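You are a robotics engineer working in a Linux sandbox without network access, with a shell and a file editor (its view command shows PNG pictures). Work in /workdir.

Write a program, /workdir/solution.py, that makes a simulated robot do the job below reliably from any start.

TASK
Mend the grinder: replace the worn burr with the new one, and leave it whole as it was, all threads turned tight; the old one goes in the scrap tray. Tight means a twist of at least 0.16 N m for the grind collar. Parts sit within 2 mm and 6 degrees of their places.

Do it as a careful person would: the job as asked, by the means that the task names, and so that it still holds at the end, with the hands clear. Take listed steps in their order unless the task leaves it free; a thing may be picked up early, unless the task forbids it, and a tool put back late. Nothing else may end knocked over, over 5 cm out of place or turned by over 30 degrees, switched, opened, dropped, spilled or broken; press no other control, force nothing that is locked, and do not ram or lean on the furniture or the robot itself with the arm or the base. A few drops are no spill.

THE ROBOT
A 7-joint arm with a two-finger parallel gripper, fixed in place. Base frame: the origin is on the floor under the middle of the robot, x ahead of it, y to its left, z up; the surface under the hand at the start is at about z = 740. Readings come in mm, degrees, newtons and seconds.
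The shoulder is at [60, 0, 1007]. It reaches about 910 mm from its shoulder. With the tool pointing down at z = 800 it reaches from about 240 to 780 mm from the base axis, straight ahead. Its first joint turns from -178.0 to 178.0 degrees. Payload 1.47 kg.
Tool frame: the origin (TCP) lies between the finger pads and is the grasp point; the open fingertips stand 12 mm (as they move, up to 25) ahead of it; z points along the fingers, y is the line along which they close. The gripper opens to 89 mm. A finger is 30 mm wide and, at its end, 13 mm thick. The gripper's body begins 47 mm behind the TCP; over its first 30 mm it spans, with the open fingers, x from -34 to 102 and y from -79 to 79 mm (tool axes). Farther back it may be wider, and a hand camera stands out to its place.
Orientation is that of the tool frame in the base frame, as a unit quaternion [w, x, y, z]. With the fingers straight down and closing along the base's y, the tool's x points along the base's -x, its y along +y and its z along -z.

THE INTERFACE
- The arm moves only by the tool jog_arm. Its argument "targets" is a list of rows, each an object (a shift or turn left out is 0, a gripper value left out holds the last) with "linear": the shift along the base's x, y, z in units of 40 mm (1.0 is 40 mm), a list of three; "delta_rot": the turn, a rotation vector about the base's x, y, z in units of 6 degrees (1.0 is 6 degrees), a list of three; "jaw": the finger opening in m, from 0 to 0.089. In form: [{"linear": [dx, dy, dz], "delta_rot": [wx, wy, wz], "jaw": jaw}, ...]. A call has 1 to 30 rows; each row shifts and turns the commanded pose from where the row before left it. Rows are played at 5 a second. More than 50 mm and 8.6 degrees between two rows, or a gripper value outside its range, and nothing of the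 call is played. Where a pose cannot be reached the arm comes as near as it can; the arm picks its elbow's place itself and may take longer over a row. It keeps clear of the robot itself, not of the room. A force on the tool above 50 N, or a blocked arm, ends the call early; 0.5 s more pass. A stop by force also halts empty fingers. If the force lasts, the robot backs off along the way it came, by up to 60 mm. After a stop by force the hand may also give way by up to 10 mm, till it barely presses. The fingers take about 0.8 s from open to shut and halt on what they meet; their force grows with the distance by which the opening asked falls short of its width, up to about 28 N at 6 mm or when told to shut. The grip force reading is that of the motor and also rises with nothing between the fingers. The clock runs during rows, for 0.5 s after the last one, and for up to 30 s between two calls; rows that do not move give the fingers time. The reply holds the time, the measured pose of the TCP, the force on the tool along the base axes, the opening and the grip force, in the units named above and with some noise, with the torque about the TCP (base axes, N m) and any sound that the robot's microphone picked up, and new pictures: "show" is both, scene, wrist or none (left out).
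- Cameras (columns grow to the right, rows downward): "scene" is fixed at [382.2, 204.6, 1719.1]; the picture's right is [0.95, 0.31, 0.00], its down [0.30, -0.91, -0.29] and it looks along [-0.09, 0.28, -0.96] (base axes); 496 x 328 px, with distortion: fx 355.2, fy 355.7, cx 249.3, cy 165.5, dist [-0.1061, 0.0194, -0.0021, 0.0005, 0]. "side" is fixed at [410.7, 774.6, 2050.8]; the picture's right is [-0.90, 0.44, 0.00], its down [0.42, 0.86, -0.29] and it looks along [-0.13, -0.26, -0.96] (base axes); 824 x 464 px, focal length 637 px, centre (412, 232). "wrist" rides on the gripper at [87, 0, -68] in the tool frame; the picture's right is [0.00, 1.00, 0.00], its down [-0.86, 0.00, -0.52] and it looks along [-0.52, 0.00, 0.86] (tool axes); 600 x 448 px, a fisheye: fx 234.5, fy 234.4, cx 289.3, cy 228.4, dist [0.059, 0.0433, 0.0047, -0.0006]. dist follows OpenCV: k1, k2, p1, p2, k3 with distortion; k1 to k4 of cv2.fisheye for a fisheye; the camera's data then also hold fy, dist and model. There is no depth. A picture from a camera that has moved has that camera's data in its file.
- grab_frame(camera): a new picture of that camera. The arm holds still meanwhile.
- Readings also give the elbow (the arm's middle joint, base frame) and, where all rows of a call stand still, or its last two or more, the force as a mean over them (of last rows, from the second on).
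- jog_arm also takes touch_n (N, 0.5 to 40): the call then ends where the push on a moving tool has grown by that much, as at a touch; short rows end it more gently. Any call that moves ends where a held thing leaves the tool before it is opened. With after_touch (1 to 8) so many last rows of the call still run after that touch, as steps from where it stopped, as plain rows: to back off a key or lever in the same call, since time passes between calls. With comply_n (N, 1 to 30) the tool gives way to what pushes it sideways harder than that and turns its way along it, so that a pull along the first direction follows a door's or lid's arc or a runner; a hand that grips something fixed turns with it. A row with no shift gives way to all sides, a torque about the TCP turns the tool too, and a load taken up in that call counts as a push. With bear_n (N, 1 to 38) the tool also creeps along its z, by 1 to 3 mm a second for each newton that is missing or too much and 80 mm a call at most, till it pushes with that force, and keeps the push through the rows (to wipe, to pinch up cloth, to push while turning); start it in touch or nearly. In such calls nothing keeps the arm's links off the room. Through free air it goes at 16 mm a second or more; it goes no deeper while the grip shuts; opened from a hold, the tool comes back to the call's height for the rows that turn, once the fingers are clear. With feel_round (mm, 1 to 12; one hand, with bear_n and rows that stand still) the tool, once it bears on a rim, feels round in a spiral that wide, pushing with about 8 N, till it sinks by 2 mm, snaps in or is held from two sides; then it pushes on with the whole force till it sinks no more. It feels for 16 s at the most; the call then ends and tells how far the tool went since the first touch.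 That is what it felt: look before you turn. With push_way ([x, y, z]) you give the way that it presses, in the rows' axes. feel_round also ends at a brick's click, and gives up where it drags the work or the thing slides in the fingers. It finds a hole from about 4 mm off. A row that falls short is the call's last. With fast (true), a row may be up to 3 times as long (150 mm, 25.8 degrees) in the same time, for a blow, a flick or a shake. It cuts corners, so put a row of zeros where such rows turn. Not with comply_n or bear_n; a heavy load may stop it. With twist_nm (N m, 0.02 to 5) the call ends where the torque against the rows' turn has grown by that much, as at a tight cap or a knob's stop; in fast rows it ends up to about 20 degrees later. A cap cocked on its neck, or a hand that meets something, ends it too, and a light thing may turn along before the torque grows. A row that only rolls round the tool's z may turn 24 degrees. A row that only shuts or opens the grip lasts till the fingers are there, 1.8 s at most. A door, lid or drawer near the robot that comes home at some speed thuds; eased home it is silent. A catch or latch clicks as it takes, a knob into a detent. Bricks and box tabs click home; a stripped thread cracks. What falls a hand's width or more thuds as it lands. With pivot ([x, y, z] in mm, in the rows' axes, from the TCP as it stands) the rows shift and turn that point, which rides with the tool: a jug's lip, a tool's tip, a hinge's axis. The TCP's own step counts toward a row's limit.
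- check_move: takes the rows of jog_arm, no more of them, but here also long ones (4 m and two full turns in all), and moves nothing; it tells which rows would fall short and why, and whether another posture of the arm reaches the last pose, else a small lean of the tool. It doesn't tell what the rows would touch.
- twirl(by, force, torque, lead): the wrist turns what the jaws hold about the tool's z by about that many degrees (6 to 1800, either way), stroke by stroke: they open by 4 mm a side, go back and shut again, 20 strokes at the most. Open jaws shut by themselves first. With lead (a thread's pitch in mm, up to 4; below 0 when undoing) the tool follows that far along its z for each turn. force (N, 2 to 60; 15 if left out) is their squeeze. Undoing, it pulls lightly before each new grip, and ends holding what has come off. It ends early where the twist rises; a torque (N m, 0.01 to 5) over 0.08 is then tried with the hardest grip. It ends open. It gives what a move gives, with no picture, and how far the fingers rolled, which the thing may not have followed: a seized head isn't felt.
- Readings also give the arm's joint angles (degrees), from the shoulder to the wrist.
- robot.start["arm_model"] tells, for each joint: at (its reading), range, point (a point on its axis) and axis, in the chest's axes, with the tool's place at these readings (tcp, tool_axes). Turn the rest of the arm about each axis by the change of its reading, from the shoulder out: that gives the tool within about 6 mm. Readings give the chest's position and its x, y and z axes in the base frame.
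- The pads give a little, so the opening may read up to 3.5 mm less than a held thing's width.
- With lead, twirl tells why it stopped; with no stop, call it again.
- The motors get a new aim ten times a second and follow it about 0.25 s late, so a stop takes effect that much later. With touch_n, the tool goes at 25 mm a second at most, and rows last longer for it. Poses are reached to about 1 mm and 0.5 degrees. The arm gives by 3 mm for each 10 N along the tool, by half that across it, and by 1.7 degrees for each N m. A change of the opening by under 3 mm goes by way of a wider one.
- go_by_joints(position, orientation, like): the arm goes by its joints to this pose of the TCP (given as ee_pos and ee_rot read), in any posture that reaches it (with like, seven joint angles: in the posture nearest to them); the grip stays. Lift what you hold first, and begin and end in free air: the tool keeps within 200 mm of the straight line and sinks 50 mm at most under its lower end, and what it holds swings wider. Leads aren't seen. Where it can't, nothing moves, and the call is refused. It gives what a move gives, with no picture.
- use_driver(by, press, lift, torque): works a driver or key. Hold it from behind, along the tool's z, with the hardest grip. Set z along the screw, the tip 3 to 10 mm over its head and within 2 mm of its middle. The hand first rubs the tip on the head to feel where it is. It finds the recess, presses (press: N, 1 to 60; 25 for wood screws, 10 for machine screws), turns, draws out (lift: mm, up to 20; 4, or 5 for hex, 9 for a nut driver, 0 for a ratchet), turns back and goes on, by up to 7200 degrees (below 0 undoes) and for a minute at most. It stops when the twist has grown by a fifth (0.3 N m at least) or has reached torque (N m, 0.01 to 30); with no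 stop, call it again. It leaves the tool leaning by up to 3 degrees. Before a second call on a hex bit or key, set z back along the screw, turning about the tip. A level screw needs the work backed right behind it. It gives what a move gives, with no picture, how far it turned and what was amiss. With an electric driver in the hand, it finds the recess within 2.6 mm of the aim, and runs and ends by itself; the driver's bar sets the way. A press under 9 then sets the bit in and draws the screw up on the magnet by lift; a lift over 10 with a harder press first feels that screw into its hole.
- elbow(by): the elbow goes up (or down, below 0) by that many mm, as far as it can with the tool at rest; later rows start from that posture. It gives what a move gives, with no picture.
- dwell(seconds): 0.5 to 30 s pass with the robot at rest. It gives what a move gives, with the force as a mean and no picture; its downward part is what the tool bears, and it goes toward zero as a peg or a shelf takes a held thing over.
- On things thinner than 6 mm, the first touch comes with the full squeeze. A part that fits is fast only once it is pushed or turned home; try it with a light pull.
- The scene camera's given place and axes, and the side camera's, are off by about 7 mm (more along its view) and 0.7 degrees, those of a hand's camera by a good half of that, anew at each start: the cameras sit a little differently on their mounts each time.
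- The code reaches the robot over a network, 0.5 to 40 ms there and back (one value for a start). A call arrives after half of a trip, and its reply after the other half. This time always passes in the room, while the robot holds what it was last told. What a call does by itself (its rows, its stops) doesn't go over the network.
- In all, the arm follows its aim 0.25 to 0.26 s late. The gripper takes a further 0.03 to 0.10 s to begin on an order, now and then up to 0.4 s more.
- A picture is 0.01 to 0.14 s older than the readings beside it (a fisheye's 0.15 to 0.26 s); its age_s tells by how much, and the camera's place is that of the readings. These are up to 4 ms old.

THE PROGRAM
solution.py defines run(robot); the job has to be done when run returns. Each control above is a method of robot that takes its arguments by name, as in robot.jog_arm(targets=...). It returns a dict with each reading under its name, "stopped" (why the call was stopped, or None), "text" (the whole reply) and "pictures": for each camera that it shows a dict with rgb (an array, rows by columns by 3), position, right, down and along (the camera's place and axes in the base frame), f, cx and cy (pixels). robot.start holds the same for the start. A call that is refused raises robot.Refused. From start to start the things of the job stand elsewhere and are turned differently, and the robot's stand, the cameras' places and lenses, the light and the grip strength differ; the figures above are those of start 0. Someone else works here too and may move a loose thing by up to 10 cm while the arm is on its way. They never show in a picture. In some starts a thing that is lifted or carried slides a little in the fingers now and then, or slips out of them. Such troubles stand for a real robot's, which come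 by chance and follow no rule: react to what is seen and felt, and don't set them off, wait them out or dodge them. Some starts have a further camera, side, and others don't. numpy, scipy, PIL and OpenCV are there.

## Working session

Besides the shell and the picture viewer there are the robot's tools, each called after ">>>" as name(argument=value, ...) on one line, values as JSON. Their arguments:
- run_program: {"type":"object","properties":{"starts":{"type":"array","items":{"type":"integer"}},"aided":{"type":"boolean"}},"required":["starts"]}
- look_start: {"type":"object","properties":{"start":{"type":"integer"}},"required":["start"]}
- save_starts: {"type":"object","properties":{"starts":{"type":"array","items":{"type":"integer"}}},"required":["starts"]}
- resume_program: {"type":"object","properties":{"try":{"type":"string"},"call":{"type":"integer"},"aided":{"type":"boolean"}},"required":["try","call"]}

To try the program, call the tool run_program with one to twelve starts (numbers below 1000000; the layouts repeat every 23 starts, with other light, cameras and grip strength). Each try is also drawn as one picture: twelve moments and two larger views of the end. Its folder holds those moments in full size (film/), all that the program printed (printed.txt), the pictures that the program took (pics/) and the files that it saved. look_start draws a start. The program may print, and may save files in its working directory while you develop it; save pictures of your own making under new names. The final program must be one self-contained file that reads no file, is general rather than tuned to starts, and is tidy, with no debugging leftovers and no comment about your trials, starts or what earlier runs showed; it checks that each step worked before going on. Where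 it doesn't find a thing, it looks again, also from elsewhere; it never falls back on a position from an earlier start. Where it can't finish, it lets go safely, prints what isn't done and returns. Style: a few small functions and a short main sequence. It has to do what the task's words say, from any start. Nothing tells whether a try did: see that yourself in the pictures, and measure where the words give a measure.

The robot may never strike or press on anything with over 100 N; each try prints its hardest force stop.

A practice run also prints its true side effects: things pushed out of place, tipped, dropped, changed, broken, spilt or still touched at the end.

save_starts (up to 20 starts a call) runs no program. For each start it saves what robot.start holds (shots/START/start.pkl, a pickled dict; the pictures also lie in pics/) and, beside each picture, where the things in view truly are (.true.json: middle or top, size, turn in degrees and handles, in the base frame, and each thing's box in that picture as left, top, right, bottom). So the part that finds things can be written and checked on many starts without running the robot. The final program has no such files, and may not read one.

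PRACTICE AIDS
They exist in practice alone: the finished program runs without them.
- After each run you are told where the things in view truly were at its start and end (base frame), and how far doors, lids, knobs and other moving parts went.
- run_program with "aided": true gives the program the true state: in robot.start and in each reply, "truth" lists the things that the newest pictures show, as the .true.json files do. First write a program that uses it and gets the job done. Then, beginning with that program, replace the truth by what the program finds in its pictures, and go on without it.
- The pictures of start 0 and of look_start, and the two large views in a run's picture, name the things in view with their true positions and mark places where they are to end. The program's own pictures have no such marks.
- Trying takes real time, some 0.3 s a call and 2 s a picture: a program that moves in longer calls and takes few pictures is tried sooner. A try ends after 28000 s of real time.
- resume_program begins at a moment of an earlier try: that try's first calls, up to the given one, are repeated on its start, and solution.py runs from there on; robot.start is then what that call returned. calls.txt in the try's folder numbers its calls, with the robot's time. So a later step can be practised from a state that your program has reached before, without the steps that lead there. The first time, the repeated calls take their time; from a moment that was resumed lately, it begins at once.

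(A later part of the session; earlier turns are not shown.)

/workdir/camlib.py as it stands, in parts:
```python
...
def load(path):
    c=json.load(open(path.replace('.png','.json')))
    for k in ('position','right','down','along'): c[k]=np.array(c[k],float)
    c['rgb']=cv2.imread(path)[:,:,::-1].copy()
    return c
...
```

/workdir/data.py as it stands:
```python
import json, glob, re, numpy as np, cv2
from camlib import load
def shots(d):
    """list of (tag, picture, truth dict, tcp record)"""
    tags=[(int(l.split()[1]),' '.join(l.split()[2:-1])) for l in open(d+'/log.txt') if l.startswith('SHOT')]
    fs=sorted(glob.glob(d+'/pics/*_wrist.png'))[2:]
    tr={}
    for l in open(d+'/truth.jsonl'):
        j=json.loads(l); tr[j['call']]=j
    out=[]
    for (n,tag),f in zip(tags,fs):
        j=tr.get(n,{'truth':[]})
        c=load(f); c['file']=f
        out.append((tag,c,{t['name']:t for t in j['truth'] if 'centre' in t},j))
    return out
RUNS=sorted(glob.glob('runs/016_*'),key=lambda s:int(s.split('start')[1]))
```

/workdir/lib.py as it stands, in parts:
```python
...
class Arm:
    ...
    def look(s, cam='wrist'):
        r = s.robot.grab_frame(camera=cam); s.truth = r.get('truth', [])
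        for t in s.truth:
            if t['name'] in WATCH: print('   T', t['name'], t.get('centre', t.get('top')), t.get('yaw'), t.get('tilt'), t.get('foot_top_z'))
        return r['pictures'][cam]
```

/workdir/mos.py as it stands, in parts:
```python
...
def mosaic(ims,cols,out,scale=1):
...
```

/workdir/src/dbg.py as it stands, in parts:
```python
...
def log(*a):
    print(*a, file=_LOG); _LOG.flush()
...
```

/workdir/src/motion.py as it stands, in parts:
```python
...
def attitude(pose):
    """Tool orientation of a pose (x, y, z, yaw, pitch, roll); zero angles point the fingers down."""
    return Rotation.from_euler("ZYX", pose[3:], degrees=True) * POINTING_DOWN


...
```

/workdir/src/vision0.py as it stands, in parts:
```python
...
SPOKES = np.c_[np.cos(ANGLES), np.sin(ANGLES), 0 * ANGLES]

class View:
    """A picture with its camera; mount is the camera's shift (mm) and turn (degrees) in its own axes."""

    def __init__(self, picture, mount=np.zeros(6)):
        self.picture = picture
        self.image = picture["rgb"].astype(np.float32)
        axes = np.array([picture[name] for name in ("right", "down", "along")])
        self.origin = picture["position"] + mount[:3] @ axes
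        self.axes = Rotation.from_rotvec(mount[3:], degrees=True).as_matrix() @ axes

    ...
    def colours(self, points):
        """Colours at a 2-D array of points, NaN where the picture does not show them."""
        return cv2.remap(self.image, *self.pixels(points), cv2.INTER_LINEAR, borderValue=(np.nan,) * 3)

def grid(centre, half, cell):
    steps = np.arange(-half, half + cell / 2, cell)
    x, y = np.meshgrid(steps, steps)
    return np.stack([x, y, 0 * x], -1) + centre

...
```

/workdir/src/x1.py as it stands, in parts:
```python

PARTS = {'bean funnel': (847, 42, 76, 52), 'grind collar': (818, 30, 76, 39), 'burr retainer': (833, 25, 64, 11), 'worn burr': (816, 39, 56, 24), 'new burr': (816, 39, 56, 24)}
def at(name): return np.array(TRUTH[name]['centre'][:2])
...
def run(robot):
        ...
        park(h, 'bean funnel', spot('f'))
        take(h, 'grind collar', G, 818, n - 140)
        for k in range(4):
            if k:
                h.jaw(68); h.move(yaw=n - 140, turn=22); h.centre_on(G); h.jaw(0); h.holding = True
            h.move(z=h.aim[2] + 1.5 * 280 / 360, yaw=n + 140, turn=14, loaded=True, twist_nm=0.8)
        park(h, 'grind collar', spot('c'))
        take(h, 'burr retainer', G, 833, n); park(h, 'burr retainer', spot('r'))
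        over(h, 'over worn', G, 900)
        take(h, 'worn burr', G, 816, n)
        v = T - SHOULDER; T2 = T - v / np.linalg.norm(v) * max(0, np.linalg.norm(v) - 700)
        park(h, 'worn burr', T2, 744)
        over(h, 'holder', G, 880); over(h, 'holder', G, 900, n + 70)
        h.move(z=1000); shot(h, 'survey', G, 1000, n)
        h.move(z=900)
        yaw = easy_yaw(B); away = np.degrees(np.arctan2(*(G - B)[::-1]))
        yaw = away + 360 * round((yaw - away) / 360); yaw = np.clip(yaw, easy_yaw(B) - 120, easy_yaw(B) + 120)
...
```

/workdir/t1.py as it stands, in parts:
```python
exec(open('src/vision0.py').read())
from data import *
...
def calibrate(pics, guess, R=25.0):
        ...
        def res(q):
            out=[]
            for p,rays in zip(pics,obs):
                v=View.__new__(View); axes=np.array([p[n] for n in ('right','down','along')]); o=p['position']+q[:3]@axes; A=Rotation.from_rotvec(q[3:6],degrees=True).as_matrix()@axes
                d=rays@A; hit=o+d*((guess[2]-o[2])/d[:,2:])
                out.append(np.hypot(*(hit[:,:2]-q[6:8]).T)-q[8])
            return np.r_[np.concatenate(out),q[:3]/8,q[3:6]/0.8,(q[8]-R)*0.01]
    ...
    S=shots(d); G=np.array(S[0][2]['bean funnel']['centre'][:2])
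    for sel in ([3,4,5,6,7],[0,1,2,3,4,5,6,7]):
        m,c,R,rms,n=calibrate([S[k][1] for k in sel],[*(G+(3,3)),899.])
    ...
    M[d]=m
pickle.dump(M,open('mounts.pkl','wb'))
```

```bash
cd /workdir && cat > t2.py <<'EOF'
exec(open('src/motion.py').read())
from data import *
import ast
for d in ['runs/016_start19','runs/016_start10','runs/016_start24']:
    S=shots(d); P=[]
    for l in open(d+'/log.txt'):
        if 'jog_arm' in l: last=l
        if l.startswith('SHOT'):
            P.append(np.r_[ast.literal_eval(re.search(r'p=(\[.*?\])',last)[1]),ast.literal_eval(re.search(r'a=(\[.*?\])',last)[1])])
    for (t,c,T,_),p in list(zip(S,P))[:14]:
        R=attitude(p); print(t[:10].ljust(10),R.inv().apply(c['position']-p[:3]).round(2),R.inv().apply(c['along']).round(4),p[3:], T['bean funnel']['centre'] if 'bean funnel' in T else '')
    print()
EOF
python3 t2.py | head -32
```

```text
high       [ 87.16   1.03 -67.2 ] [-5.174e-01 -2.000e-04  8.557e-01] [-108.7    0.     0.2] [220.0, 480.0, 873.0]
high       [ 87.13  -0.7  -67.3 ] [-5.152e-01 -4.000e-04  8.570e-01] [1.415e+02 0.000e+00 1.000e-01] [220.0, 480.0, 873.0]
high       [ 85.85   0.43 -67.15] [-0.5186 -0.001   0.8549] [1.6 0.1 0.2] [220.0, 480.0, 873.0]
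low        [ 8.577e+01 -6.000e-02 -6.695e+01] [-5.188e-01 -3.000e-04  8.550e-01] [1.9 0.1 0. ] [220.0, 480.0, 873.0]
low        [ 87.01   0.68 -66.85] [-0.5184  0.0021  0.8551] [-1.082e+02  1.000e-01 -1.000e-01] [220.0, 480.0, 873.0]
low        [ 86.93  -0.73 -67.  ] [-5.155e-01 -7.000e-04  8.570e-01] [ 1.417e+02 -0.000e+00 -1.000e-01] [220.0, 480.0, 873.0]
lowover    [ 87.29  -0.17 -66.9 ] [-0.5151  0.0009  0.8571] [-1.684e+02  0.000e+00 -1.000e-01] [220.0, 480.0, 873.0]
lowover    [ 86.2    0.61 -67.1 ] [-0.5185  0.0024  0.8551] [-48.5   0.   -0.3] [220.0, 480.0, 873.0]
tray       [ 86.92   0.49 -67.35] [-5.157e-01  3.000e-04  8.567e-01] [-1.169e+02  1.000e-01  2.000e-01] [220.0, 480.0, 873.0]
burr960    [ 87.16   0.66 -67.1 ] [-5.168e-01 -2.000e-04  8.561e-01] [-125.7    0.     0. ] [220.0, 480.0, 873.0]
burr900    [ 87.14   0.8  -66.8 ] [-0.5177 -0.      0.8556] [-125.7    0.     0. ] [220.0, 480.0, 873.0]
hover bean [ 86.84   0.95 -67.15] [-0.5171  0.001   0.856 ] [-1.083e+02 -1.000e-01  1.000e-01] [220.0, 480.0, 873.0]
around bea [ 86.81   0.54 -67.25] [-0.517   0.0009  0.8561] [-1.083e+02 -1.000e-01  1.000e-01] [220.0, 480.0, 873.0]
held bean  [ 86.97   0.7  -67.05] [-5.170e-01  8.000e-04  8.559e-01] [-1.083e+02 -1.000e-01  1.000e-01] [220.0, 480.0, 890.0]

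high       [ 8.716e+01  4.000e-02 -6.705e+01] [-0.5153 -0.0015  0.857 ] [-1.017e+02  1.000e-01 -1.000e-01] [170.0, 530.0, 873.0]
high       [ 86.1   -0.81 -67.  ] [-5.185e-01 -8.000e-04  8.550e-01] [ 1.484e+02  2.000e-01 -1.000e-01] [170.0, 530.0, 873.0]
high       [ 86.31   0.98 -67.05] [-5.167e-01  4.000e-04  8.562e-01] [8.3 0.1 0.2] [170.0, 530.0, 873.0]
low        [ 86.41   0.58 -66.95] [-0.5163  0.0032  0.8563] [8.1 0.1 0.1] [170.0, 530.0, 873.0]
low        [ 87.37  -0.1  -67.1 ] [-5.163e-01  4.000e-04  8.564e-01] [-101.8   -0.    -0.2] [170.0, 530.0, 873.0]
low        [ 86.52  -0.55 -67.15] [-0.5183 -0.0021  0.8552] [ 1.485e+02 -1.000e-01 -1.000e-01] [170.0, 530.0, 873.0]
lowover    [ 86.87  -0.93 -67.05] [-0.5167 -0.002   0.8562] [-1.616e+02 -3.000e-01 -1.000e-01] [170.0, 530.0, 873.0]
lowover    [ 87.15   0.89 -67.2 ] [-5.162e-01 -5.000e-04  8.565e-01] [-41.5  -0.   -0.1] [170.0, 530.0, 873.0]
tray       [ 87.56  -0.4  -66.9 ] [-0.5165  0.0009  0.8564] [-114.1   -0.    -0.2] [170.0, 530.0, 873.0]
burr960    [ 8.731e+01 -7.000e-02 -6.715e+01] [-5.155e-01  7.000e-04  8.568e-01] [-91.5  -0.1   0.1] [170.0, 530.0, 873.0]
burr900    [ 8.741e+01  3.000e-02 -6.695e+01] [-5.157e-01  2.000e-04  8.567e-01] [-91.5  -0.1   0.1] [170.0, 530.0, 873.0]
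hover bean [ 87.45   0.17 -67.11] [-0.515  -0.0012  0.8571] [-101.8   -0.2    0. ] [170.0, 530.0, 873.0]
around bea [ 8.743e+01  7.000e-02 -6.701e+01] [-0.5144 -0.0011  0.8576] [-101.8   -0.2    0. ] [170.0, 530.0, 873.0]
held bean  [ 8.736e+01  8.000e-02 -6.685e+01] [-5.163e-01 -8.000e-04  8.564e-01] [-1.019e+02 -1.000e-01  1.000e-01] [170.0, 530.0, 891.0]

high       [ 86.79   0.75 -67.4 ] [-0.5165  0.0015  0.8563] [-97.1  -0.   -0.2] [120.0, 480.0, 873.0]
high       [ 86.98  -0.55 -67.  ] [-5.170e-01 -2.000e-04  8.561e-01] [ 1.53e+02 -0.00e+00 -1.00e-01] [120.0, 480.0, 873.0]
```

```bash
cd /workdir && cat >> data.py <<'EOF'
import ast
def poses(d):
    P=[]
    for l in open(d+'/log.txt'):
        if 'jog_arm' in l: last=l
        if l.startswith('SHOT'):
            P.append(np.r_[ast.literal_eval(re.search(r'p=(\[.*?\])',last)[1]),ast.literal_eval(re.search(r'a=(\[.*?\])',last)[1])])
    return P
EOF
cat > t2.py <<'EOF'
exec(open('src/motion.py').read())
from data import *
np.set_printoptions(suppress=True,linewidth=200)
for d in RUNS:
    S=shots(d); P=poses(d); A=[];B=[];E=[]
    for (t,c,T,_),p in zip(S,P):
        R=attitude(p).as_matrix(); A.append(np.c_[R,np.eye(3)[:,:2]]); B.append(c['position']-p[:3])
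        ax=np.array([c['right'],c['down'],c['along']]); E.append(Rotation.from_matrix(ax@R))
    x=np.linalg.lstsq(np.vstack(A),np.concatenate(B),rcond=None)[0]; r=(np.vstack(A)@x-np.concatenate(B)).reshape(-1,3)
    E=Rotation.concatenate(E); m=E.mean(); e=(E*m.inv()).as_rotvec(degrees=True)
    print(d[-8:],x.round(2),r.std(0).round(2),abs(r).max(0).round(2),m.as_rotvec(degrees=True).round(2),e.std(0).round(2))
print(m.as_matrix().round(4))
EOF
python3 t2.py
```

```text
6_start4 [ 86.64   0.02 -66.97  -0.25  -0.87] [0.18 0.16 0.17] [0.4  0.39 0.38] [ 24.44  24.35 -87.57] [0.08 0.09 0.05]
6_start6 [ 86.66  -0.03 -67.22   0.62  -0.48] [0.17 0.16 0.15] [0.37 0.37 0.37] [ 24.44  24.4  -87.49] [0.05 0.04 0.04]
6_start9 [ 86.53   0.02 -67.13  -0.72  -0.34] [0.17 0.14 0.14] [0.38 0.35 0.28] [ 24.38  24.42 -87.57] [0.06 0.06 0.06]
_start10 [ 86.59   0.02 -67.01   0.19   0.82] [0.16 0.14 0.14] [0.41 0.3  0.36] [ 24.34  24.39 -87.62] [0.1  0.07 0.05]
_start13 [ 86.57  -0.04 -67.22  -0.57   0.27] [0.19 0.12 0.11] [0.46 0.28 0.27] [ 24.4   24.4  -87.59] [0.05 0.05 0.04]
_start14 [ 86.6    0.01 -67.17   0.07  -0.64] [0.2  0.13 0.15] [0.46 0.42 0.33] [ 24.44  24.44 -87.62] [0.06 0.05 0.06]
_start15 [ 86.6    0.03 -67.02  -0.8   -0.57] [0.19 0.13 0.16] [0.43 0.29 0.48] [ 24.45  24.39 -87.47] [0.06 0.07 0.07]
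_start18 [ 86.5   -0.02 -67.1   -0.81  -0.21] [0.14 0.15 0.19] [0.27 0.33 0.45] [ 24.4   24.33 -87.55] [0.06 0.07 0.05]
_start19 [ 86.55   0.02 -67.06   0.8    0.25] [0.16 0.16 0.15] [0.4  0.44 0.31] [ 24.44  24.36 -87.61] [0.08 0.07 0.06]
_start21 [ 86.53   0.01 -67.13  -0.2   -0.72] [0.15 0.17 0.13] [0.39 0.55 0.27] [ 24.38  24.42 -87.61] [0.05 0.06 0.05]
_start24 [ 86.56   0.05 -67.21   0.69   0.19] [0.2  0.17 0.16] [0.68 0.38 0.39] [ 24.36  24.38 -87.54] [0.05 0.05 0.05]
_start26 [ 86.55   0.02 -67.26  -0.22   0.69] [0.15 0.17 0.15] [0.3  0.39 0.36] [ 24.4   24.51 -87.62] [0.08 0.09 0.06]
[[-0.0012  1.      0.0009]
 [-0.8553 -0.0006 -0.5181]
 [-0.5181 -0.0014  0.8553]]
```

```bash
cd /workdir && python3 - <<'EOF'
s=open('src/vision0.py').read()
s=s.replace('''        self.origin = picture["position"] + mount[:3] @ axes
''','''        self.origin = picture["position"] if "tcp" not in picture else picture["tcp"] + (WRIST_CAMERA + mount[:3]) @ axes
''').replace('class View:','''WRIST_CAMERA = np.array([0, -39.3, -102.2])
class View:''')
open('src/vision0.py','w').write(s)
s=open('data.py').read()
s=s.replace("    for (n,tag),f in zip(tags,fs):","    for (n,tag),f,p in zip(tags,fs,poses(d)):").replace("c['file']=f","c['file']=f; c['tcp']=p[:3]; c['pose']=p")
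open('data.py','w').write(s)
s=open('t1.py').read()
s=s.replace("o=p['position']+q[:3]@axes","o=p['tcp']+(WRIST_CAMERA+q[:3])@axes").replace("for sel in ([3,4,5,6,7],[0,1,2,3,4,5,6,7]):","for sel in ([0,1,2,3,4,5,6,7],):")
open('t1.py','w').write(s)
EOF
python3 t1.py; cat > t3.py <<'EOF'
exec(open('src/vision0.py').read())
from data import *; from mos import *; import pickle,sys
M=pickle.load(open('mounts.pkl','rb'))
H={'bean funnel':52,'grind collar':39,'burr retainer':11,'worn burr':24,'new burr':24}
ims=[]
for d in ['runs/016_start10','runs/016_start6']:
  S=shots(d); last={}
  for k,(t,c,T,_) in enumerate(S):
    last.update(T)
    if k<14 or t=='survey': continue
    name=' '.join(t.split()[1:])
    if t=='over worn': name='worn burr'
    if t=='burr850': name='new burr'
    if t=='holder': p=[*S[0][2]['bean funnel']['centre'][:2],828]
    else: p=[*last[name]['centre'][:2],last[name]['foot_top_z'][1]]
    im=np.nan_to_num(View(c,M[d]).colours(grid(np.array(p),36,0.3)))[::-1,:,::-1]
    im=(255*(im/255.)**0.7).astype(np.uint8)
    ims.append(cv2.putText(im.copy(),t,(5,15),0,.5,(0,255,255),1))
mosaic(ims,7,'v/a.png')
EOF
python3 t3.py
```

```text
6_start4 [ 2.19 -1.58 -0.06  1.   -0.41  0.07] [0.28 0.07] 24.77 0.188 [89, 85, 88, 90, 90, 87, 90, 90]
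6_start6 [-0.47 -1.77  1.17  0.39 -0.52 -0.14] [ 0.17 -0.08] 24.83 0.182 [90, 84, 90, 90, 90, 80, 90, 90]
6_start9 [-2.32  1.03 -1.12  0.36 -0.24  0.31] [ 0.1  -0.08] 25.07 0.168 [90, 90, 90, 90, 90, 90, 90, 90]
_start10 [ 6.25  0.91 -2.63  0.06  0.14  0.27] [0.22 0.22] 24.89 0.189 [90, 89, 90, 90, 89, 90, 90, 90]
_start13 [-2.96  0.09 -4.83  0.29 -0.22  0.15] [0.22 0.18] 24.79 0.217 [90, 85, 90, 90, 90, 90, 90, 90]
_start14 [-4.22  2.44  8.43  0.02  0.21 -0.43] [0.09 0.03] 24.9 0.202 [90, 89, 90, 90, 90, 90, 90, 90]
_start15 [ 1.34 -3.16 -1.84  0.12  0.   -0.12] [0.41 0.13] 24.94 0.212 [90, 87, 90, 90, 90, 90, 90, 90]
_start18 [-0.98 -2.28  3.01 -0.02 -0.51  0.68] [ 0.3  -0.01] 24.98 0.18 [90, 87, 90, 90, 90, 90, 90, 90]
_start19 [-4.56 -2.08  0.66  0.38 -0.22 -0.02] [ 0.23 -0.05] 24.91 0.177 [90, 84, 89, 90, 90, 88, 90, 90]
_start21 [-2.6   2.18 -1.39  0.62 -0.44  0.09] [ 0.19 -0.1 ] 24.81 0.197 [90, 87, 85, 90, 90, 90, 90, 90]
_start24 [ 0.66 -1.7   5.02  0.75 -0.04 -0.5 ] [0.11 0.14] 24.88 0.202 [90, 88, 90, 90, 90, 85, 90, 90]
_start26 [-2.97 -2.82 -3.8  -0.03 -0.04  0.48] [ 0.07 -0.04] 24.9 0.148 [90, 88, 90, 89, 90, 90, 90, 90]
```

View /workdir/v/a.png

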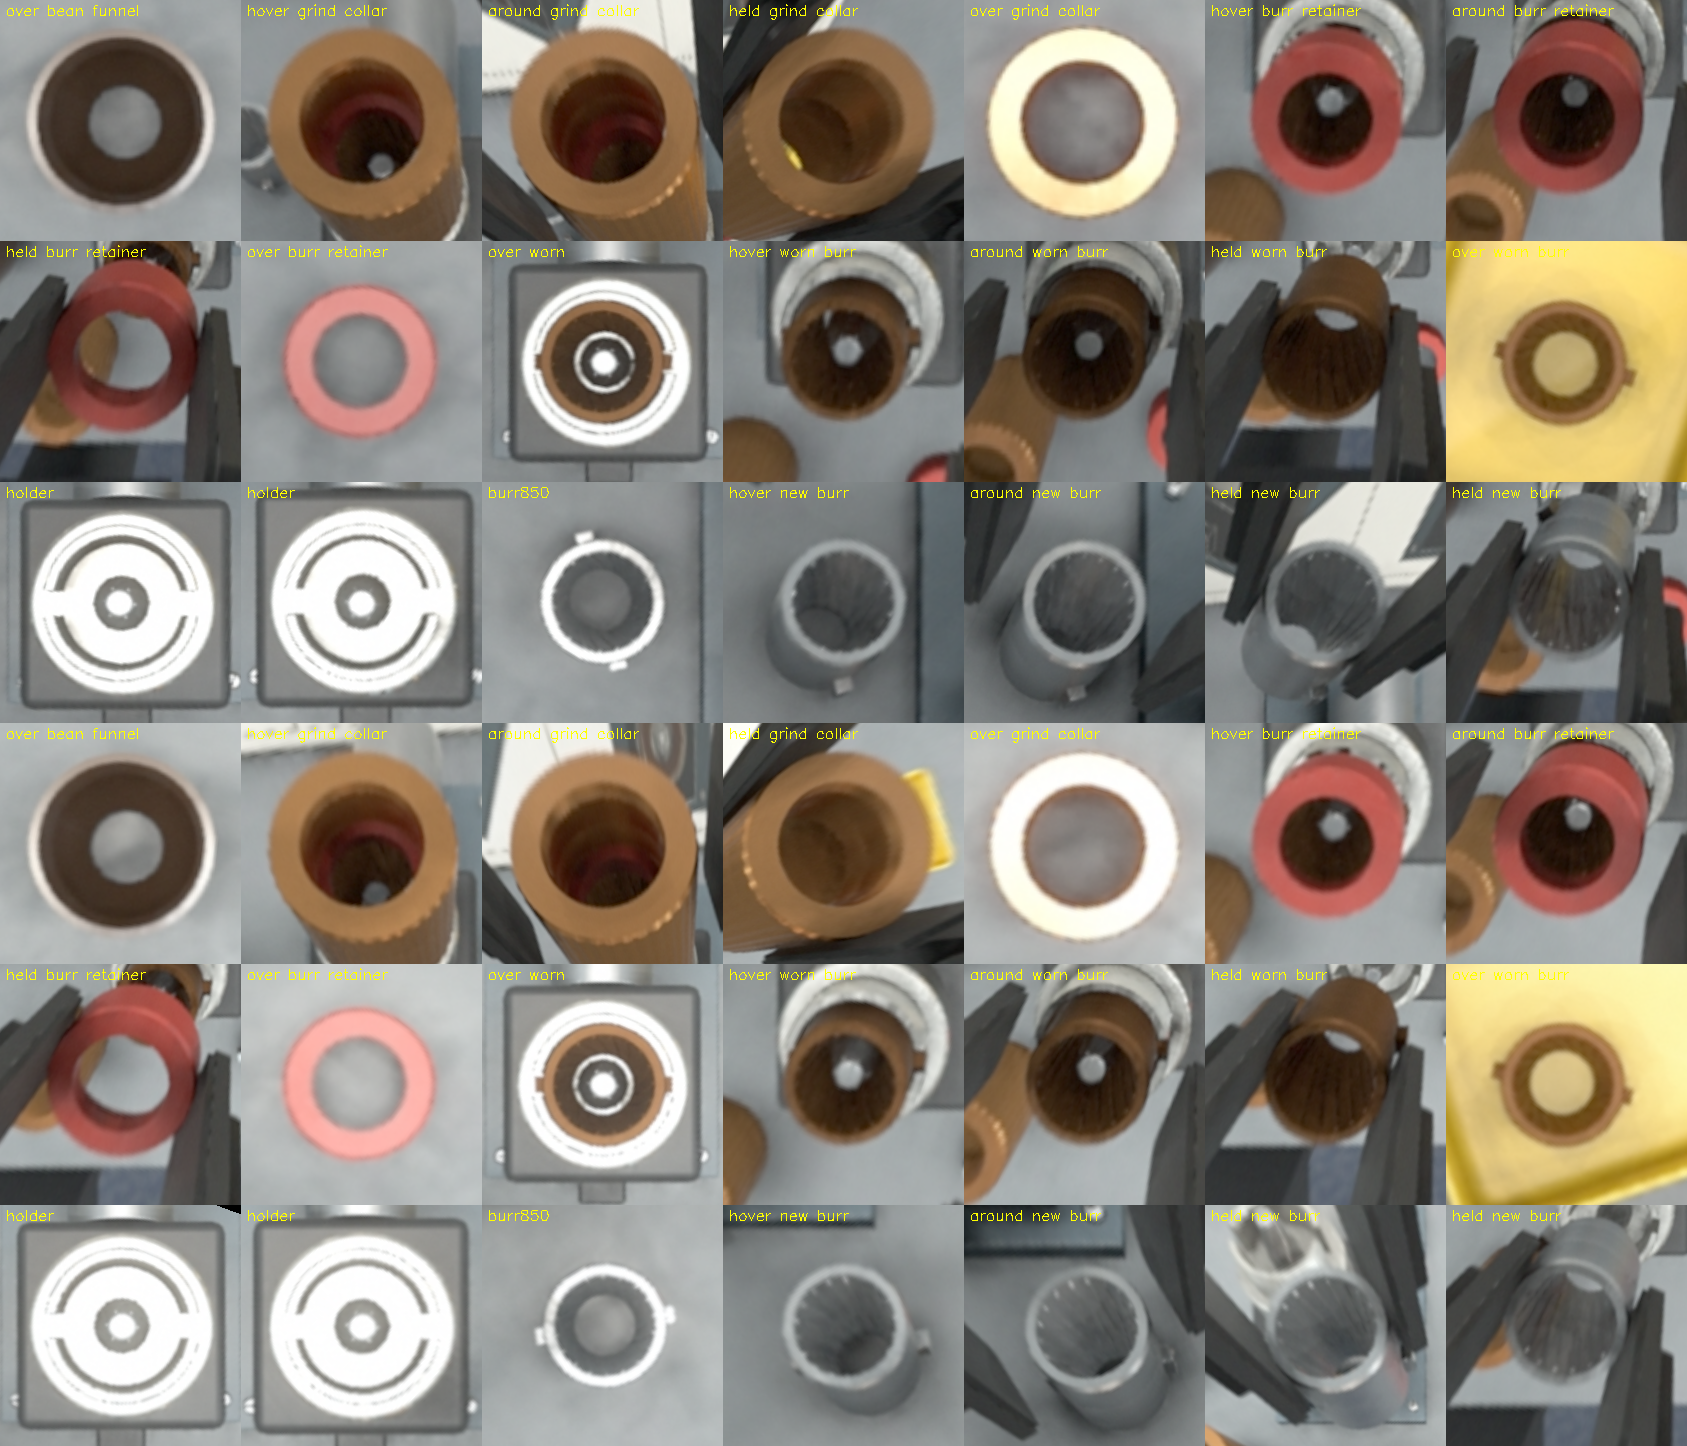

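```bash
cd /workdir && cat > t4.py <<'EOF'
exec(open('src/motion.py').read())
from data import *
for d in RUNS:
    S=shots(d); out=[]; prev={}
    for k,(t,c,T,_) in enumerate(S):
        name=' '.join(t.split()[1:])
        if t.startswith(('around','held')) and name in T:
            r=attitude(c['pose']).inv().apply(np.array(T[name]['centre'])-c['tcp'])
            if t.startswith('around'): base=r
            elif abs(r-base).max()>1.6 or T[name]['tilt']>1: out.append(f"{name} {(r-base).round(1)} tilt {T[name]['tilt']}")
        for n,x in T.items():
            if n in prev and n!=name and t!='over worn' and 1.5<np.linalg.norm(np.subtract(x['centre'],prev[n]['centre'])) and x['centre'][2]<770 and prev[n]['centre'][2]<770: out.append(f"MOVED {n} at {k}:{t} {np.subtract(x['centre'],prev[n]['centre'])} yaw {x['yaw']-prev[n]['yaw']}")
            prev[n]=x
    print(d[-8:],out)
EOF
python3 t4.py; grep -E "REL.*collar" runs/015_start16/printed.txt | cut -c1-110; awk '/REL carried new burr/{f=1} f{print} /REL seated new burr/{exit}' runs/015_start16/printed.txt | cut -c1-170
```

```text
6_start4 ['grind collar [0.4 0.9 2.3] tilt 0']
6_start6 ['grind collar [0.1 0.1 2.2] tilt 0', 'MOVED scrap tray at 27:over worn burr [ 3. -6.  0.] yaw 1.0']
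6_start9 ['grind collar [-1.3 -0.3  2.4] tilt 0']
_start10 ['grind collar [-0.6 -0.6  2. ] tilt 0']
_start13 ['grind collar [-0.7  0.6  2.3] tilt 0']
_start14 ['grind collar [-0.5 -1.   3.1] tilt 0']
_start15 ['grind collar [ 0.5 -0.5  2.6] tilt 0']
_start18 ['grind collar [-1.2 -0.7  2. ] tilt 0']
_start19 ['grind collar [-0.4  0.4  1.7] tilt 0', 'MOVED scrap tray at 27:over worn burr [ 1. -4.  0.] yaw -1.0']
_start21 ['grind collar [ 0.3 -0.   2.3] tilt 0']
_start24 ['grind collar [ 0.  -0.4  3.4] tilt 0']
_start26 ['grind collar [-0.9  0.2  1.9] tilt 0']
   REL gripped grind collar [  0.1  -0.1 -12.1] yaw 244 tilt 0 w 57.0 at [170. 430. 837.]
   REL lifted grind collar [ -0.1  -0.1 -13.4] yaw 4 tilt 0 w 57.4 at [171. 430. 879.]
   REL carried grind collar [  0.   -0.7 -13.8] yaw 4 tilt 0 w 57.4 at [-69. 318. 879.]
   REL low grind collar [  0.2  -0.9 -13.1] yaw 4 tilt 0 w 57.4 at [-69. 318. 770.]
   REL gripped grind collar [ 0.3 -0.7 -9.2] yaw 360 tilt 0 w 56.8 at [-70. 319. 760.]
   REL lifted grind collar [ 0.  -0.4 -9.6] yaw 360 tilt 0 w 56.8 at [-70. 319. 881.]
   REL carried grind collar [  0.4   0.2 -14.2] yaw 359 tilt 0 w 56.8 at [171. 429. 876.]
   REL seated grind collar [  0.8   0.5 -14.1] yaw 360 tilt 0 w 56.8 at [170. 430. 842.]
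   REL carried new burr [ -0.3   0.2 -27.7] yaw 178 tilt 0 w 37.0 at [168. 429. 870.]
[136.7] move: [169.3, 428.7, 883.1, -174.5, -0.0, 0.2] F=[-0.2, -0.5, -1.5] T=[-0.03, 0.02, -0.04] w=37.0 g=21.6 
[137.4] exact: [169.3, 428.6, 879.4, -174.5, -0.2, 0.2] F=[0.4, -0.7, -2.8] T=[0.0, 0.03, -0.01] w=37.0 g=22.2 
[138.1] exact: [169.3, 429.6, 880.0, -174.5, -0.1, 0.2] F=[0.5, 0.8, 0.2] T=[-0.01, 0.01, 0.0] w=37.0 g=21.9 
[138.8] exact: [170.0, 429.8, 879.6, -174.5, -0.1, -0.3] F=[-0.1, 0.1, -0.3] T=[-0.04, 0.01, -0.01] w=37.0 g=22.1 
[141.1] move: [169.5, 430.2, 861.7, -174.4, -0.1, -0.2] F=[0.2, -0.5, -0.9] T=[0.02, -0.03, 0.02] w=37.0 g=21.6 stopped in row 9: the force on the tool changed by
   SEAT new burr 6.7
   REL seated new burr [  0.5  -0.2 -27.7] yaw 178 tilt 6 w 37.0 at [170. 430. 834.]
```

```bash
cd /workdir && cat > t5.py <<'EOF'
exec(open('src/vision0.py').read())
from data import *; import pickle, collections
np.set_printoptions(suppress=True,linewidth=200,precision=2)
M=pickle.load(open('mounts.pkl','rb'))
GEO={'bean funnel':(25,27.5),'grind collar':(18.3,28.2),'burr retainer':(14,22.5),'worn burr':(15.3,18.5),'new burr':(15.3,18.5),'scrap tray':(20,40)}
st=collections.defaultdict(list)
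for d in RUNS:
  S=shots(d); last={}
  for k,(t,c,T,_) in enumerate(S):
    v=View(c,M[d])
    for name,x in T.items():
      if name not in GEO: continue
      p=np.array([*x['centre'][:2],x['foot_top_z'][1]]); a,b=GEO[name]
      if p[2]>800 and name not in t and not(name=='bean funnel' and k<12): continue
      ray=p-v.origin; ang=np.degrees(np.arctan2(np.hypot(*ray[:2]),-ray[2]))
      if ang>55: continue
      for lab,rr in (('face',np.linspace(a+.8,b-.8,4)),('disc',np.linspace(.6*a,b-.8,10))):
        col=v.colours(p+SPOKES[:,None]*rr[:,None]).reshape(-1,3)
        if np.isnan(col).any(): continue
        m=np.median(col,0)+5
        st[name,lab,'over' if ang<15 else 'obl'].append([np.log(m[0]/m[1]),np.log(m[1]/m[2]),m.mean()])
for k in sorted(st):
    a=np.array(st[k]); q=np.percentile(a,[5,50,95],axis=0); print(k,len(a),'RG',q[:,0],'GB',q[:,1],'V',q[:,2].round())
EOF
python3 t5.py
```

```text
('bean funnel', 'disc', 'obl') 237 RG [0.11 0.27 0.48] GB [0.04 0.19 0.4 ] V [16. 30. 39.]
('bean funnel', 'disc', 'over') 36 RG [0.24 0.34 0.42] GB [0.2  0.31 0.39] V [22. 28. 34.]
('bean funnel', 'face', 'obl') 237 RG [0.03 0.16 0.27] GB [-0.01  0.1   0.21] V [ 44.  74. 111.]
('bean funnel', 'face', 'over') 36 RG [-0.01  0.08  0.17] GB [-0.01  0.06  0.13] V [ 97. 136. 169.]
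('burr retainer', 'disc', 'obl') 154 RG [0.08 0.68 0.93] GB [-0.    0.08  0.15] V [ 40. 106. 144.]
('burr retainer', 'disc', 'over') 12 RG [0.35 0.43 0.51] GB [-0.06  0.03  0.07] V [116. 142. 173.]
('burr retainer', 'face', 'obl') 154 RG [0.1  0.82 0.95] GB [0.   0.09 0.15] V [ 42. 117. 156.]
('burr retainer', 'face', 'over') 12 RG [0.45 0.53 0.62] GB [-0.03  0.05  0.09] V [132. 157. 188.]
('grind collar', 'disc', 'obl') 148 RG [-0.04  0.35  0.48] GB [0.02 0.45 0.59] V [ 34.  73. 132.]
('grind collar', 'disc', 'over') 12 RG [0.05 0.09 0.16] GB [0.08 0.15 0.28] V [158. 183. 207.]
('grind collar', 'face', 'obl') 148 RG [-0.01  0.36  0.45] GB [0.01 0.48 0.58] V [ 35.  89. 160.]
('grind collar', 'face', 'over') 12 RG [0.   0.02 0.09] GB [0.05 0.14 0.28] V [217. 239. 255.]
('new burr', 'disc', 'obl') 305 RG [-0.14 -0.03  0.08] GB [-0.1   0.    0.09] V [ 41.  79. 110.]
('new burr', 'disc', 'over') 54 RG [-0.12 -0.02  0.05] GB [-0.09  0.01  0.06] V [ 71.  95. 127.]
('new burr', 'face', 'obl') 305 RG [-0.11 -0.02  0.07] GB [-0.07 -0.    0.06] V [ 47. 169. 251.]
('new burr', 'face', 'over') 54 RG [-0.03 -0.    0.03] GB [-0.02 -0.    0.02] V [223. 247. 259.]
('scrap tray', 'disc', 'obl') 200 RG [0.03 0.14 0.33] GB [0.17 0.84 1.27] V [ 54. 187. 212.]
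('scrap tray', 'disc', 'over') 25 RG [0.01 0.14 0.23] GB [0.55 0.66 0.81] V [157. 186. 223.]
('scrap tray', 'face', 'obl') 200 RG [0.04 0.15 0.28] GB [0.49 0.87 1.25] V [ 57. 184. 210.]
('scrap tray', 'face', 'over') 25 RG [0.01 0.13 0.22] GB [0.53 0.67 0.81] V [157. 189. 222.]
('worn burr', 'disc', 'obl') 82 RG [0.37 0.5  0.64] GB [0.41 0.67 1.  ] V [16. 40. 70.]
('worn burr', 'disc', 'over') 12 RG [0.34 0.45 0.54] GB [0.72 0.87 1.01] V [48. 60. 67.]
('worn burr', 'face', 'obl') 82 RG [0.27 0.42 0.5 ] GB [0.42 0.62 0.82] V [27. 66. 97.]
('worn burr', 'face', 'over') 12 RG [0.32 0.42 0.49] GB [0.5  0.57 0.64] V [ 75.  90. 105.]
```

```bash
cd /workdir && cat > t6.py <<'EOF'
exec(open('src/vision0.py').read())
from data import *; import pickle; from mos import *
M=pickle.load(open('mounts.pkl','rb'))
def tones(c):
    l=np.log(c+5); return l[...,0]-l[...,1], l[...,1]-l[...,2], l.mean(-1)
def bare(view, points, near):
    t=np.array(tones(cv2.GaussianBlur(view.colours(points),(3,3),0)))
    t-=np.nanmedian(t[:,near],1)[:,None,None]
    smooth=np.hypot(*np.gradient(t[2]))<0.05
    like=(abs(t[0])<0.07)&(abs(t[1])<0.07)&(abs(t[2])<0.45)&smooth
    lab,n=ndimage.label(ndimage.binary_opening(like,iterations=2))
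    cnt=np.bincount(lab[near],minlength=n+1); cnt[0]=0
    return (cnt>400)[lab], t[2]
ims=[]
for d in RUNS:
    S=shots(d); G=np.array([*S[0][2]['bean funnel']['centre'][:2],740.])
    g=grid(G,450,3); r=np.linalg.norm(g-G,axis=-1); near=(r>70)&(r<170)
    V=[View(S[k][1],M[d]) for k in range(3)]
    B=[bare(v,g,near) for v in V]
    free=np.any([b[0] for b in B],0)
    im=np.nan_to_num(np.nanmedian([v.colours(g) for v in V],0))[:,:,::-1].astype(np.uint8).copy()
    im[free,1]=200
    sc=View(load(sorted(glob.glob(d+'/pics/*_scene.png'))[0])); fs=bare(sc,g,near)[0]; im[fs&~free,0]=220
    ims.append(im[::-1].copy())
mosaic(ims,4,'v/a.png',1.4)
EOF
python3 t6.py 2>&1 | grep -v Warn | head
```

```text
(no output)
```

View /workdir/v/a.png

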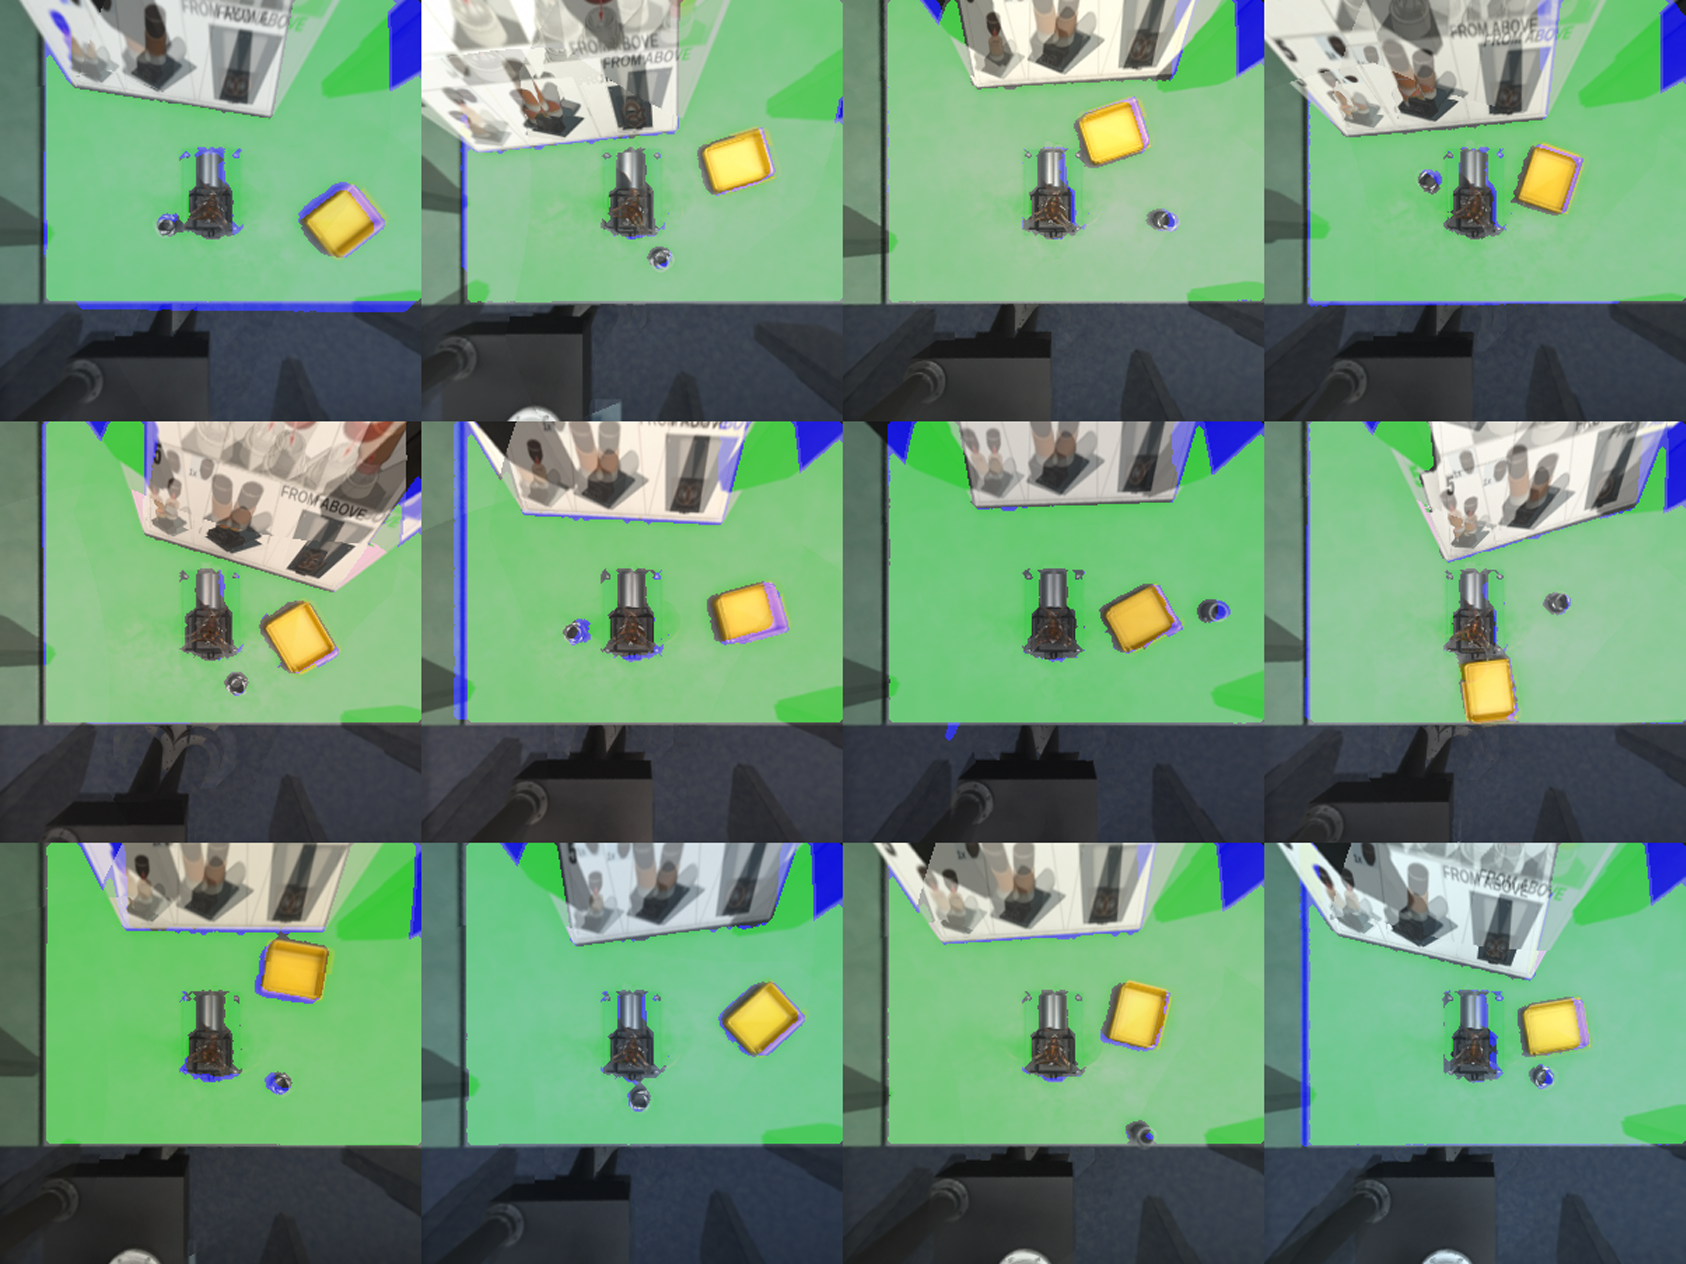

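```bash
cd /workdir && cat > t7.py <<'EOF'
exec(open('src/vision0.py').read())
from data import *; import pickle, collections,sys
np.set_printoptions(suppress=True,linewidth=200,precision=2)
M=pickle.load(open('mounts.pkl','rb'))
GEO={'bean funnel':(25,27.5),'grind collar':(18.3,28.2),'burr retainer':(14,22.5),'worn burr':(15.3,18.5),'new burr':(15.3,18.5)}
def edges(view, centre, radius, reach, mode):
    offsets = np.arange(-reach - 1, reach + 1.01, 0.1)
    points = centre + SPOKES[:, None] * (radius + offsets)[:, None]
    col=view.colours(points)
    slope = np.nan_to_num(ndimage.gaussian_filter1d(np.sqrt(col), 4, axis=1, order=1)[:, 10:-10])
    slope = slope[...,0] if mode=='rise' else -slope[...,0] if mode=='fall' else np.linalg.norm(slope,axis=-1)/1.5
    best = slope.argmax(1)
    good = (best > 0) & (best < slope.shape[1] - 1) & (slope.max(1) > 0.012)
    return points[np.arange(len(best)), best + 10][good]
def fit(v,c,circles,free):
    c=c.copy()
    for reach in (2,1.2):
        E=[edges(v,c,r,reach,m) for r,m in circles]
        R=np.concatenate([[r]*len(e) for (r,m),e in zip(circles,E)]); d=np.concatenate(E)-v.origin
        def res(q):
            hit=v.origin+d*((c[2]+q[2]*free-v.origin[2])/d[:,2:])
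            return np.hypot(*(hit[:,:2]-c[:2]-q[:2]).T)-R
        s=optimize.least_squares(res,np.zeros(3),loss='cauchy',f_scale=0.3); c+=s.x
    return c,(abs(s.fun)<0.6).sum()/90/len(circles),np.median(s.fun)
for variant in ('rise','both'):
  st=collections.defaultdict(list)
  for d in RUNS:
    S=shots(d); last={}
    for k,(t,c,T,_) in enumerate(S):
        last.update(T); name=' '.join(t.split()[1:]); kind=t.split()[0]
        if t=='over worn': name='worn burr'; kind='overG'
        if t in('burr850','burr900'): name='new burr'
        if name not in GEO: continue
        x=last[name]; p=np.array([*x['centre'][:2],x['foot_top_z'][1]],float); a,b=GEO[name]
        circles={'rise':[(a,'rise')],'both':[(a,'rise'),(b,'any')],'any':[(a,'any'),(b,'any')]}[variant]
        v=View(c,M[d]); q,f,dr=fit(v,p+(.5,-.5,0),circles,0); q2,f2,_=fit(v,p+(.5,-.5,0),circles,1)
        from scipy.spatial.transform import Rotation as R_
        Rz=R_.from_euler('z',-c['pose'][3],degrees=True)
        st[name,kind].append([*Rz.apply(q-p)[:2],f,dr,*Rz.apply(q2-p)])
  print(variant)
  for k in sorted(st):
    a=np.array(st[k]); print(k[0][:10].ljust(10),k[1].ljust(8),'xy',a[:,:2].mean(0),a[:,:2].std(0),'f',a[:,2].min().round(2),'dr',a[:,3].mean().round(2),'| xyz',a[:,4:].mean(0),a[:,4:].std(0))
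EOF
python3 t7.py
```

```text
rise
bean funne around   xy [-0.34  0.21] [0.34 0.19] f 0.77 dr 0.19 | xyz [-1.04  0.16  0.44] [0.22 0.17 0.22]
bean funne held     xy [-0.57  0.16] [0.53 0.33] f 0.72 dr 0.07 | xyz [-0.87  0.14  0.17] [0.38 0.32 0.38]
bean funne hover    xy [-0.14  0.19] [0.19 0.1 ] f 0.92 dr 0.14 | xyz [-0.61  0.18  0.58] [0.25 0.11 0.37]
bean funne over     xy [ 0.29 -0.01] [0.37 0.46] f 1.0 dr -0.02 | xyz [ 0.29 -0.01 -0.08] [0.37 0.46 0.73]
burr retai around   xy [-0.19  0.16] [0.23 0.23] f 0.96 dr 0.12 | xyz [-1.    0.16  0.76] [0.36 0.25 0.38]
burr retai held     xy [0.34 0.07] [0.62 0.27] f 0.36 dr -0.21 | xyz [ 2.46  0.03 -1.76] [1.09 0.26 0.72]
burr retai hover    xy [-0.03  0.12] [0.21 0.24] f 0.99 dr -0.01 | xyz [ 0.08  0.12 -0.16] [0.55 0.25 0.78]
burr retai over     xy [ 0.48 -0.11] [0.29 0.47] f 1.0 dr 0.16 | xyz [ 0.49 -0.13  2.56] [0.28 0.47 1.  ]
grind coll around   xy [-0.5  -0.23] [0.19 0.24] f 0.54 dr 0.34 | xyz [-2.18 -0.13  1.28] [0.2  0.14 0.19]
grind coll held     xy [-0.87  0.01] [0.4 0.4] f 0.63 dr 0.26 | xyz [-2.42 -0.01  1.06] [0.33 0.3  0.29]
grind coll hover    xy [-0.23  0.02] [0.13 0.25] f 0.56 dr 0.32 | xyz [-1.75 -0.1   1.86] [0.21 0.18 0.31]
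grind coll over     xy [0.44 0.13] [0.28 0.49] f 1.0 dr 0.13 | xyz [0.45 0.12 1.26] [0.27 0.49 0.62]
new burr   around   xy [-0.16 -0.03] [0.29 0.37] f 0.88 dr -0.05 | xyz [ 0.09 -0.02 -0.25] [0.43 0.39 0.26]
new burr   burr850  xy [0.22 0.02] [0.57 0.56] f 0.78 dr -0.26 | xyz [ 0.48 -0.01 -2.82] [1.11 0.53 0.69]
new burr   burr900  xy [ 0.19 -0.17] [0.4 0.4] f 0.52 dr -0.39 | xyz [ 0.23 -0.08 -5.54] [0.4  0.42 1.27]
new burr   held     xy [-0.17  0.06] [0.41 0.33] f 0.56 dr -0.07 | xyz [ 0.36  0.09 -0.48] [0.61 0.35 0.45]
new burr   hover    xy [0.13 0.  ] [0.41 0.29] f 0.89 dr -0.16 | xyz [ 1.01  0.01 -1.3 ] [0.78 0.33 0.67]
worn burr  around   xy [-0.12  0.01] [0.18 0.37] f 0.88 dr -0.1 | xyz [ 0.45  0.03 -0.55] [0.42 0.38 0.35]
worn burr  held     xy [-0.16 -0.02] [0.48 0.28] f 0.61 dr -0.08 | xyz [ 0.55 -0.04 -0.6 ] [0.43 0.28 0.6 ]
worn burr  hover    xy [-0.09  0.03] [0.21 0.32] f 0.87 dr -0.2 | xyz [ 1.1   0.07 -1.7 ] [0.54 0.32 0.57]
worn burr  over     xy [ 0.39 -0.31] [0.29 0.4 ] f 1.0 dr -0.11 | xyz [ 0.39 -0.3  -1.52] [0.29 0.4  0.67]
worn burr  overG    xy [0.22 0.08] [0.25 0.51] f 1.0 dr -0.07 | xyz [ 0.22  0.08 -0.54] [0.25 0.52 0.45]
both
bean funne around   xy [-0.44  0.19] [0.29 0.21] f 0.56 dr 0.22 | xyz [-1.25  0.16  0.58] [0.18 0.17 0.21]
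bean funne held     xy [-0.66  0.15] [0.44 0.34] f 0.56 dr 0.12 | xyz [-1.07  0.14  0.3 ] [0.36 0.31 0.34]
bean funne hover    xy [-0.1   0.17] [0.23 0.11] f 0.77 dr 0.17 | xyz [-0.79  0.18  0.73] [0.24 0.11 0.36]
bean funne over     xy [0.26 0.02] [0.36 0.46] f 0.68 dr 0.06 | xyz [0.29 0.01 0.72] [0.37 0.46 0.82]
burr retai around   xy [-0.33  0.14] [0.18 0.23] f 0.62 dr 0.02 | xyz [-0.38  0.14  0.05] [0.45 0.24 0.53]
burr retai held     xy [ 0.38 -0.03] [0.51 0.43] f 0.42 dr -0.27 | xyz [ 2.   -0.   -1.56] [0.56 0.33 0.45]
burr retai hover    xy [-0.22  0.09] [0.23 0.23] f 0.73 dr -0.04 | xyz [ 0.1   0.09 -0.44] [0.46 0.24 0.64]
burr retai over     xy [ 0.43 -0.14] [0.33 0.49] f 0.57 dr -0.06 | xyz [ 0.48 -0.17 -4.09] [0.39 0.48 2.74]
grind coll around   xy [-0.67 -0.16] [0.15 0.17] f 0.61 dr 0.17 | xyz [-1.36 -0.17  0.51] [0.39 0.15 0.28]
grind coll held     xy [-1.18 -0.01] [0.29 0.33] f 0.6 dr 0.11 | xyz [-1.18  0.   -0.  ] [0.35 0.34 0.3 ]
grind coll hover    xy [-0.65 -0.07] [0.14 0.22] f 0.66 dr 0.14 | xyz [-1.07 -0.07  0.46] [0.38 0.22 0.53]
grind coll over     xy [0.46 0.12] [0.28 0.49] f 0.99 dr -0.02 | xyz [ 0.46  0.13 -0.61] [0.27 0.5  0.29]
new burr   around   xy [-0.23 -0.04] [0.3  0.38] f 0.76 dr -0.09 | xyz [ 0.36 -0.03 -0.55] [0.36 0.39 0.24]
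new burr   burr850  xy [ 0.24 -0.02] [0.54 0.56] f 0.92 dr -0.21 | xyz [ 0.31 -0.02 -1.97] [0.62 0.54 0.62]
new burr   burr900  xy [ 0.34 -0.11] [0.36 0.4 ] f 0.78 dr -0.23 | xyz [ 0.28 -0.09 -2.64] [0.37 0.41 0.62]
new burr   held     xy [-0.17  0.05] [0.43 0.35] f 0.62 dr -0.17 | xyz [ 0.84  0.09 -0.95] [0.57 0.34 0.38]
new burr   hover    xy [-0.01 -0.  ] [0.45 0.33] f 0.64 dr -0.1 | xyz [ 0.57  0.01 -0.8 ] [0.35 0.34 0.32]
worn burr  around   xy [-0.36  0.02] [0.25 0.37] f 0.71 dr -0.15 | xyz [ 0.84  0.05 -1.05] [0.31 0.39 0.29]
worn burr  held     xy [-0.22 -0.04] [0.51 0.27] f 0.56 dr -0.14 | xyz [ 1.09 -0.07 -1.1 ] [0.31 0.34 0.53]
worn burr  hover    xy [-0.44  0.04] [0.19 0.3 ] f 0.69 dr -0.11 | xyz [ 0.92  0.08 -1.65] [0.48 0.32 0.47]
worn burr  over     xy [ 0.38 -0.32] [0.29 0.4 ] f 0.91 dr 0.01 | xyz [ 0.39 -0.32  0.92] [0.3  0.4  0.55]
worn burr  overG    xy [0.22 0.08] [0.26 0.48] f 0.84 dr 0.02 | xyz [0.21 0.09 0.31] [0.26 0.48 0.46]
```

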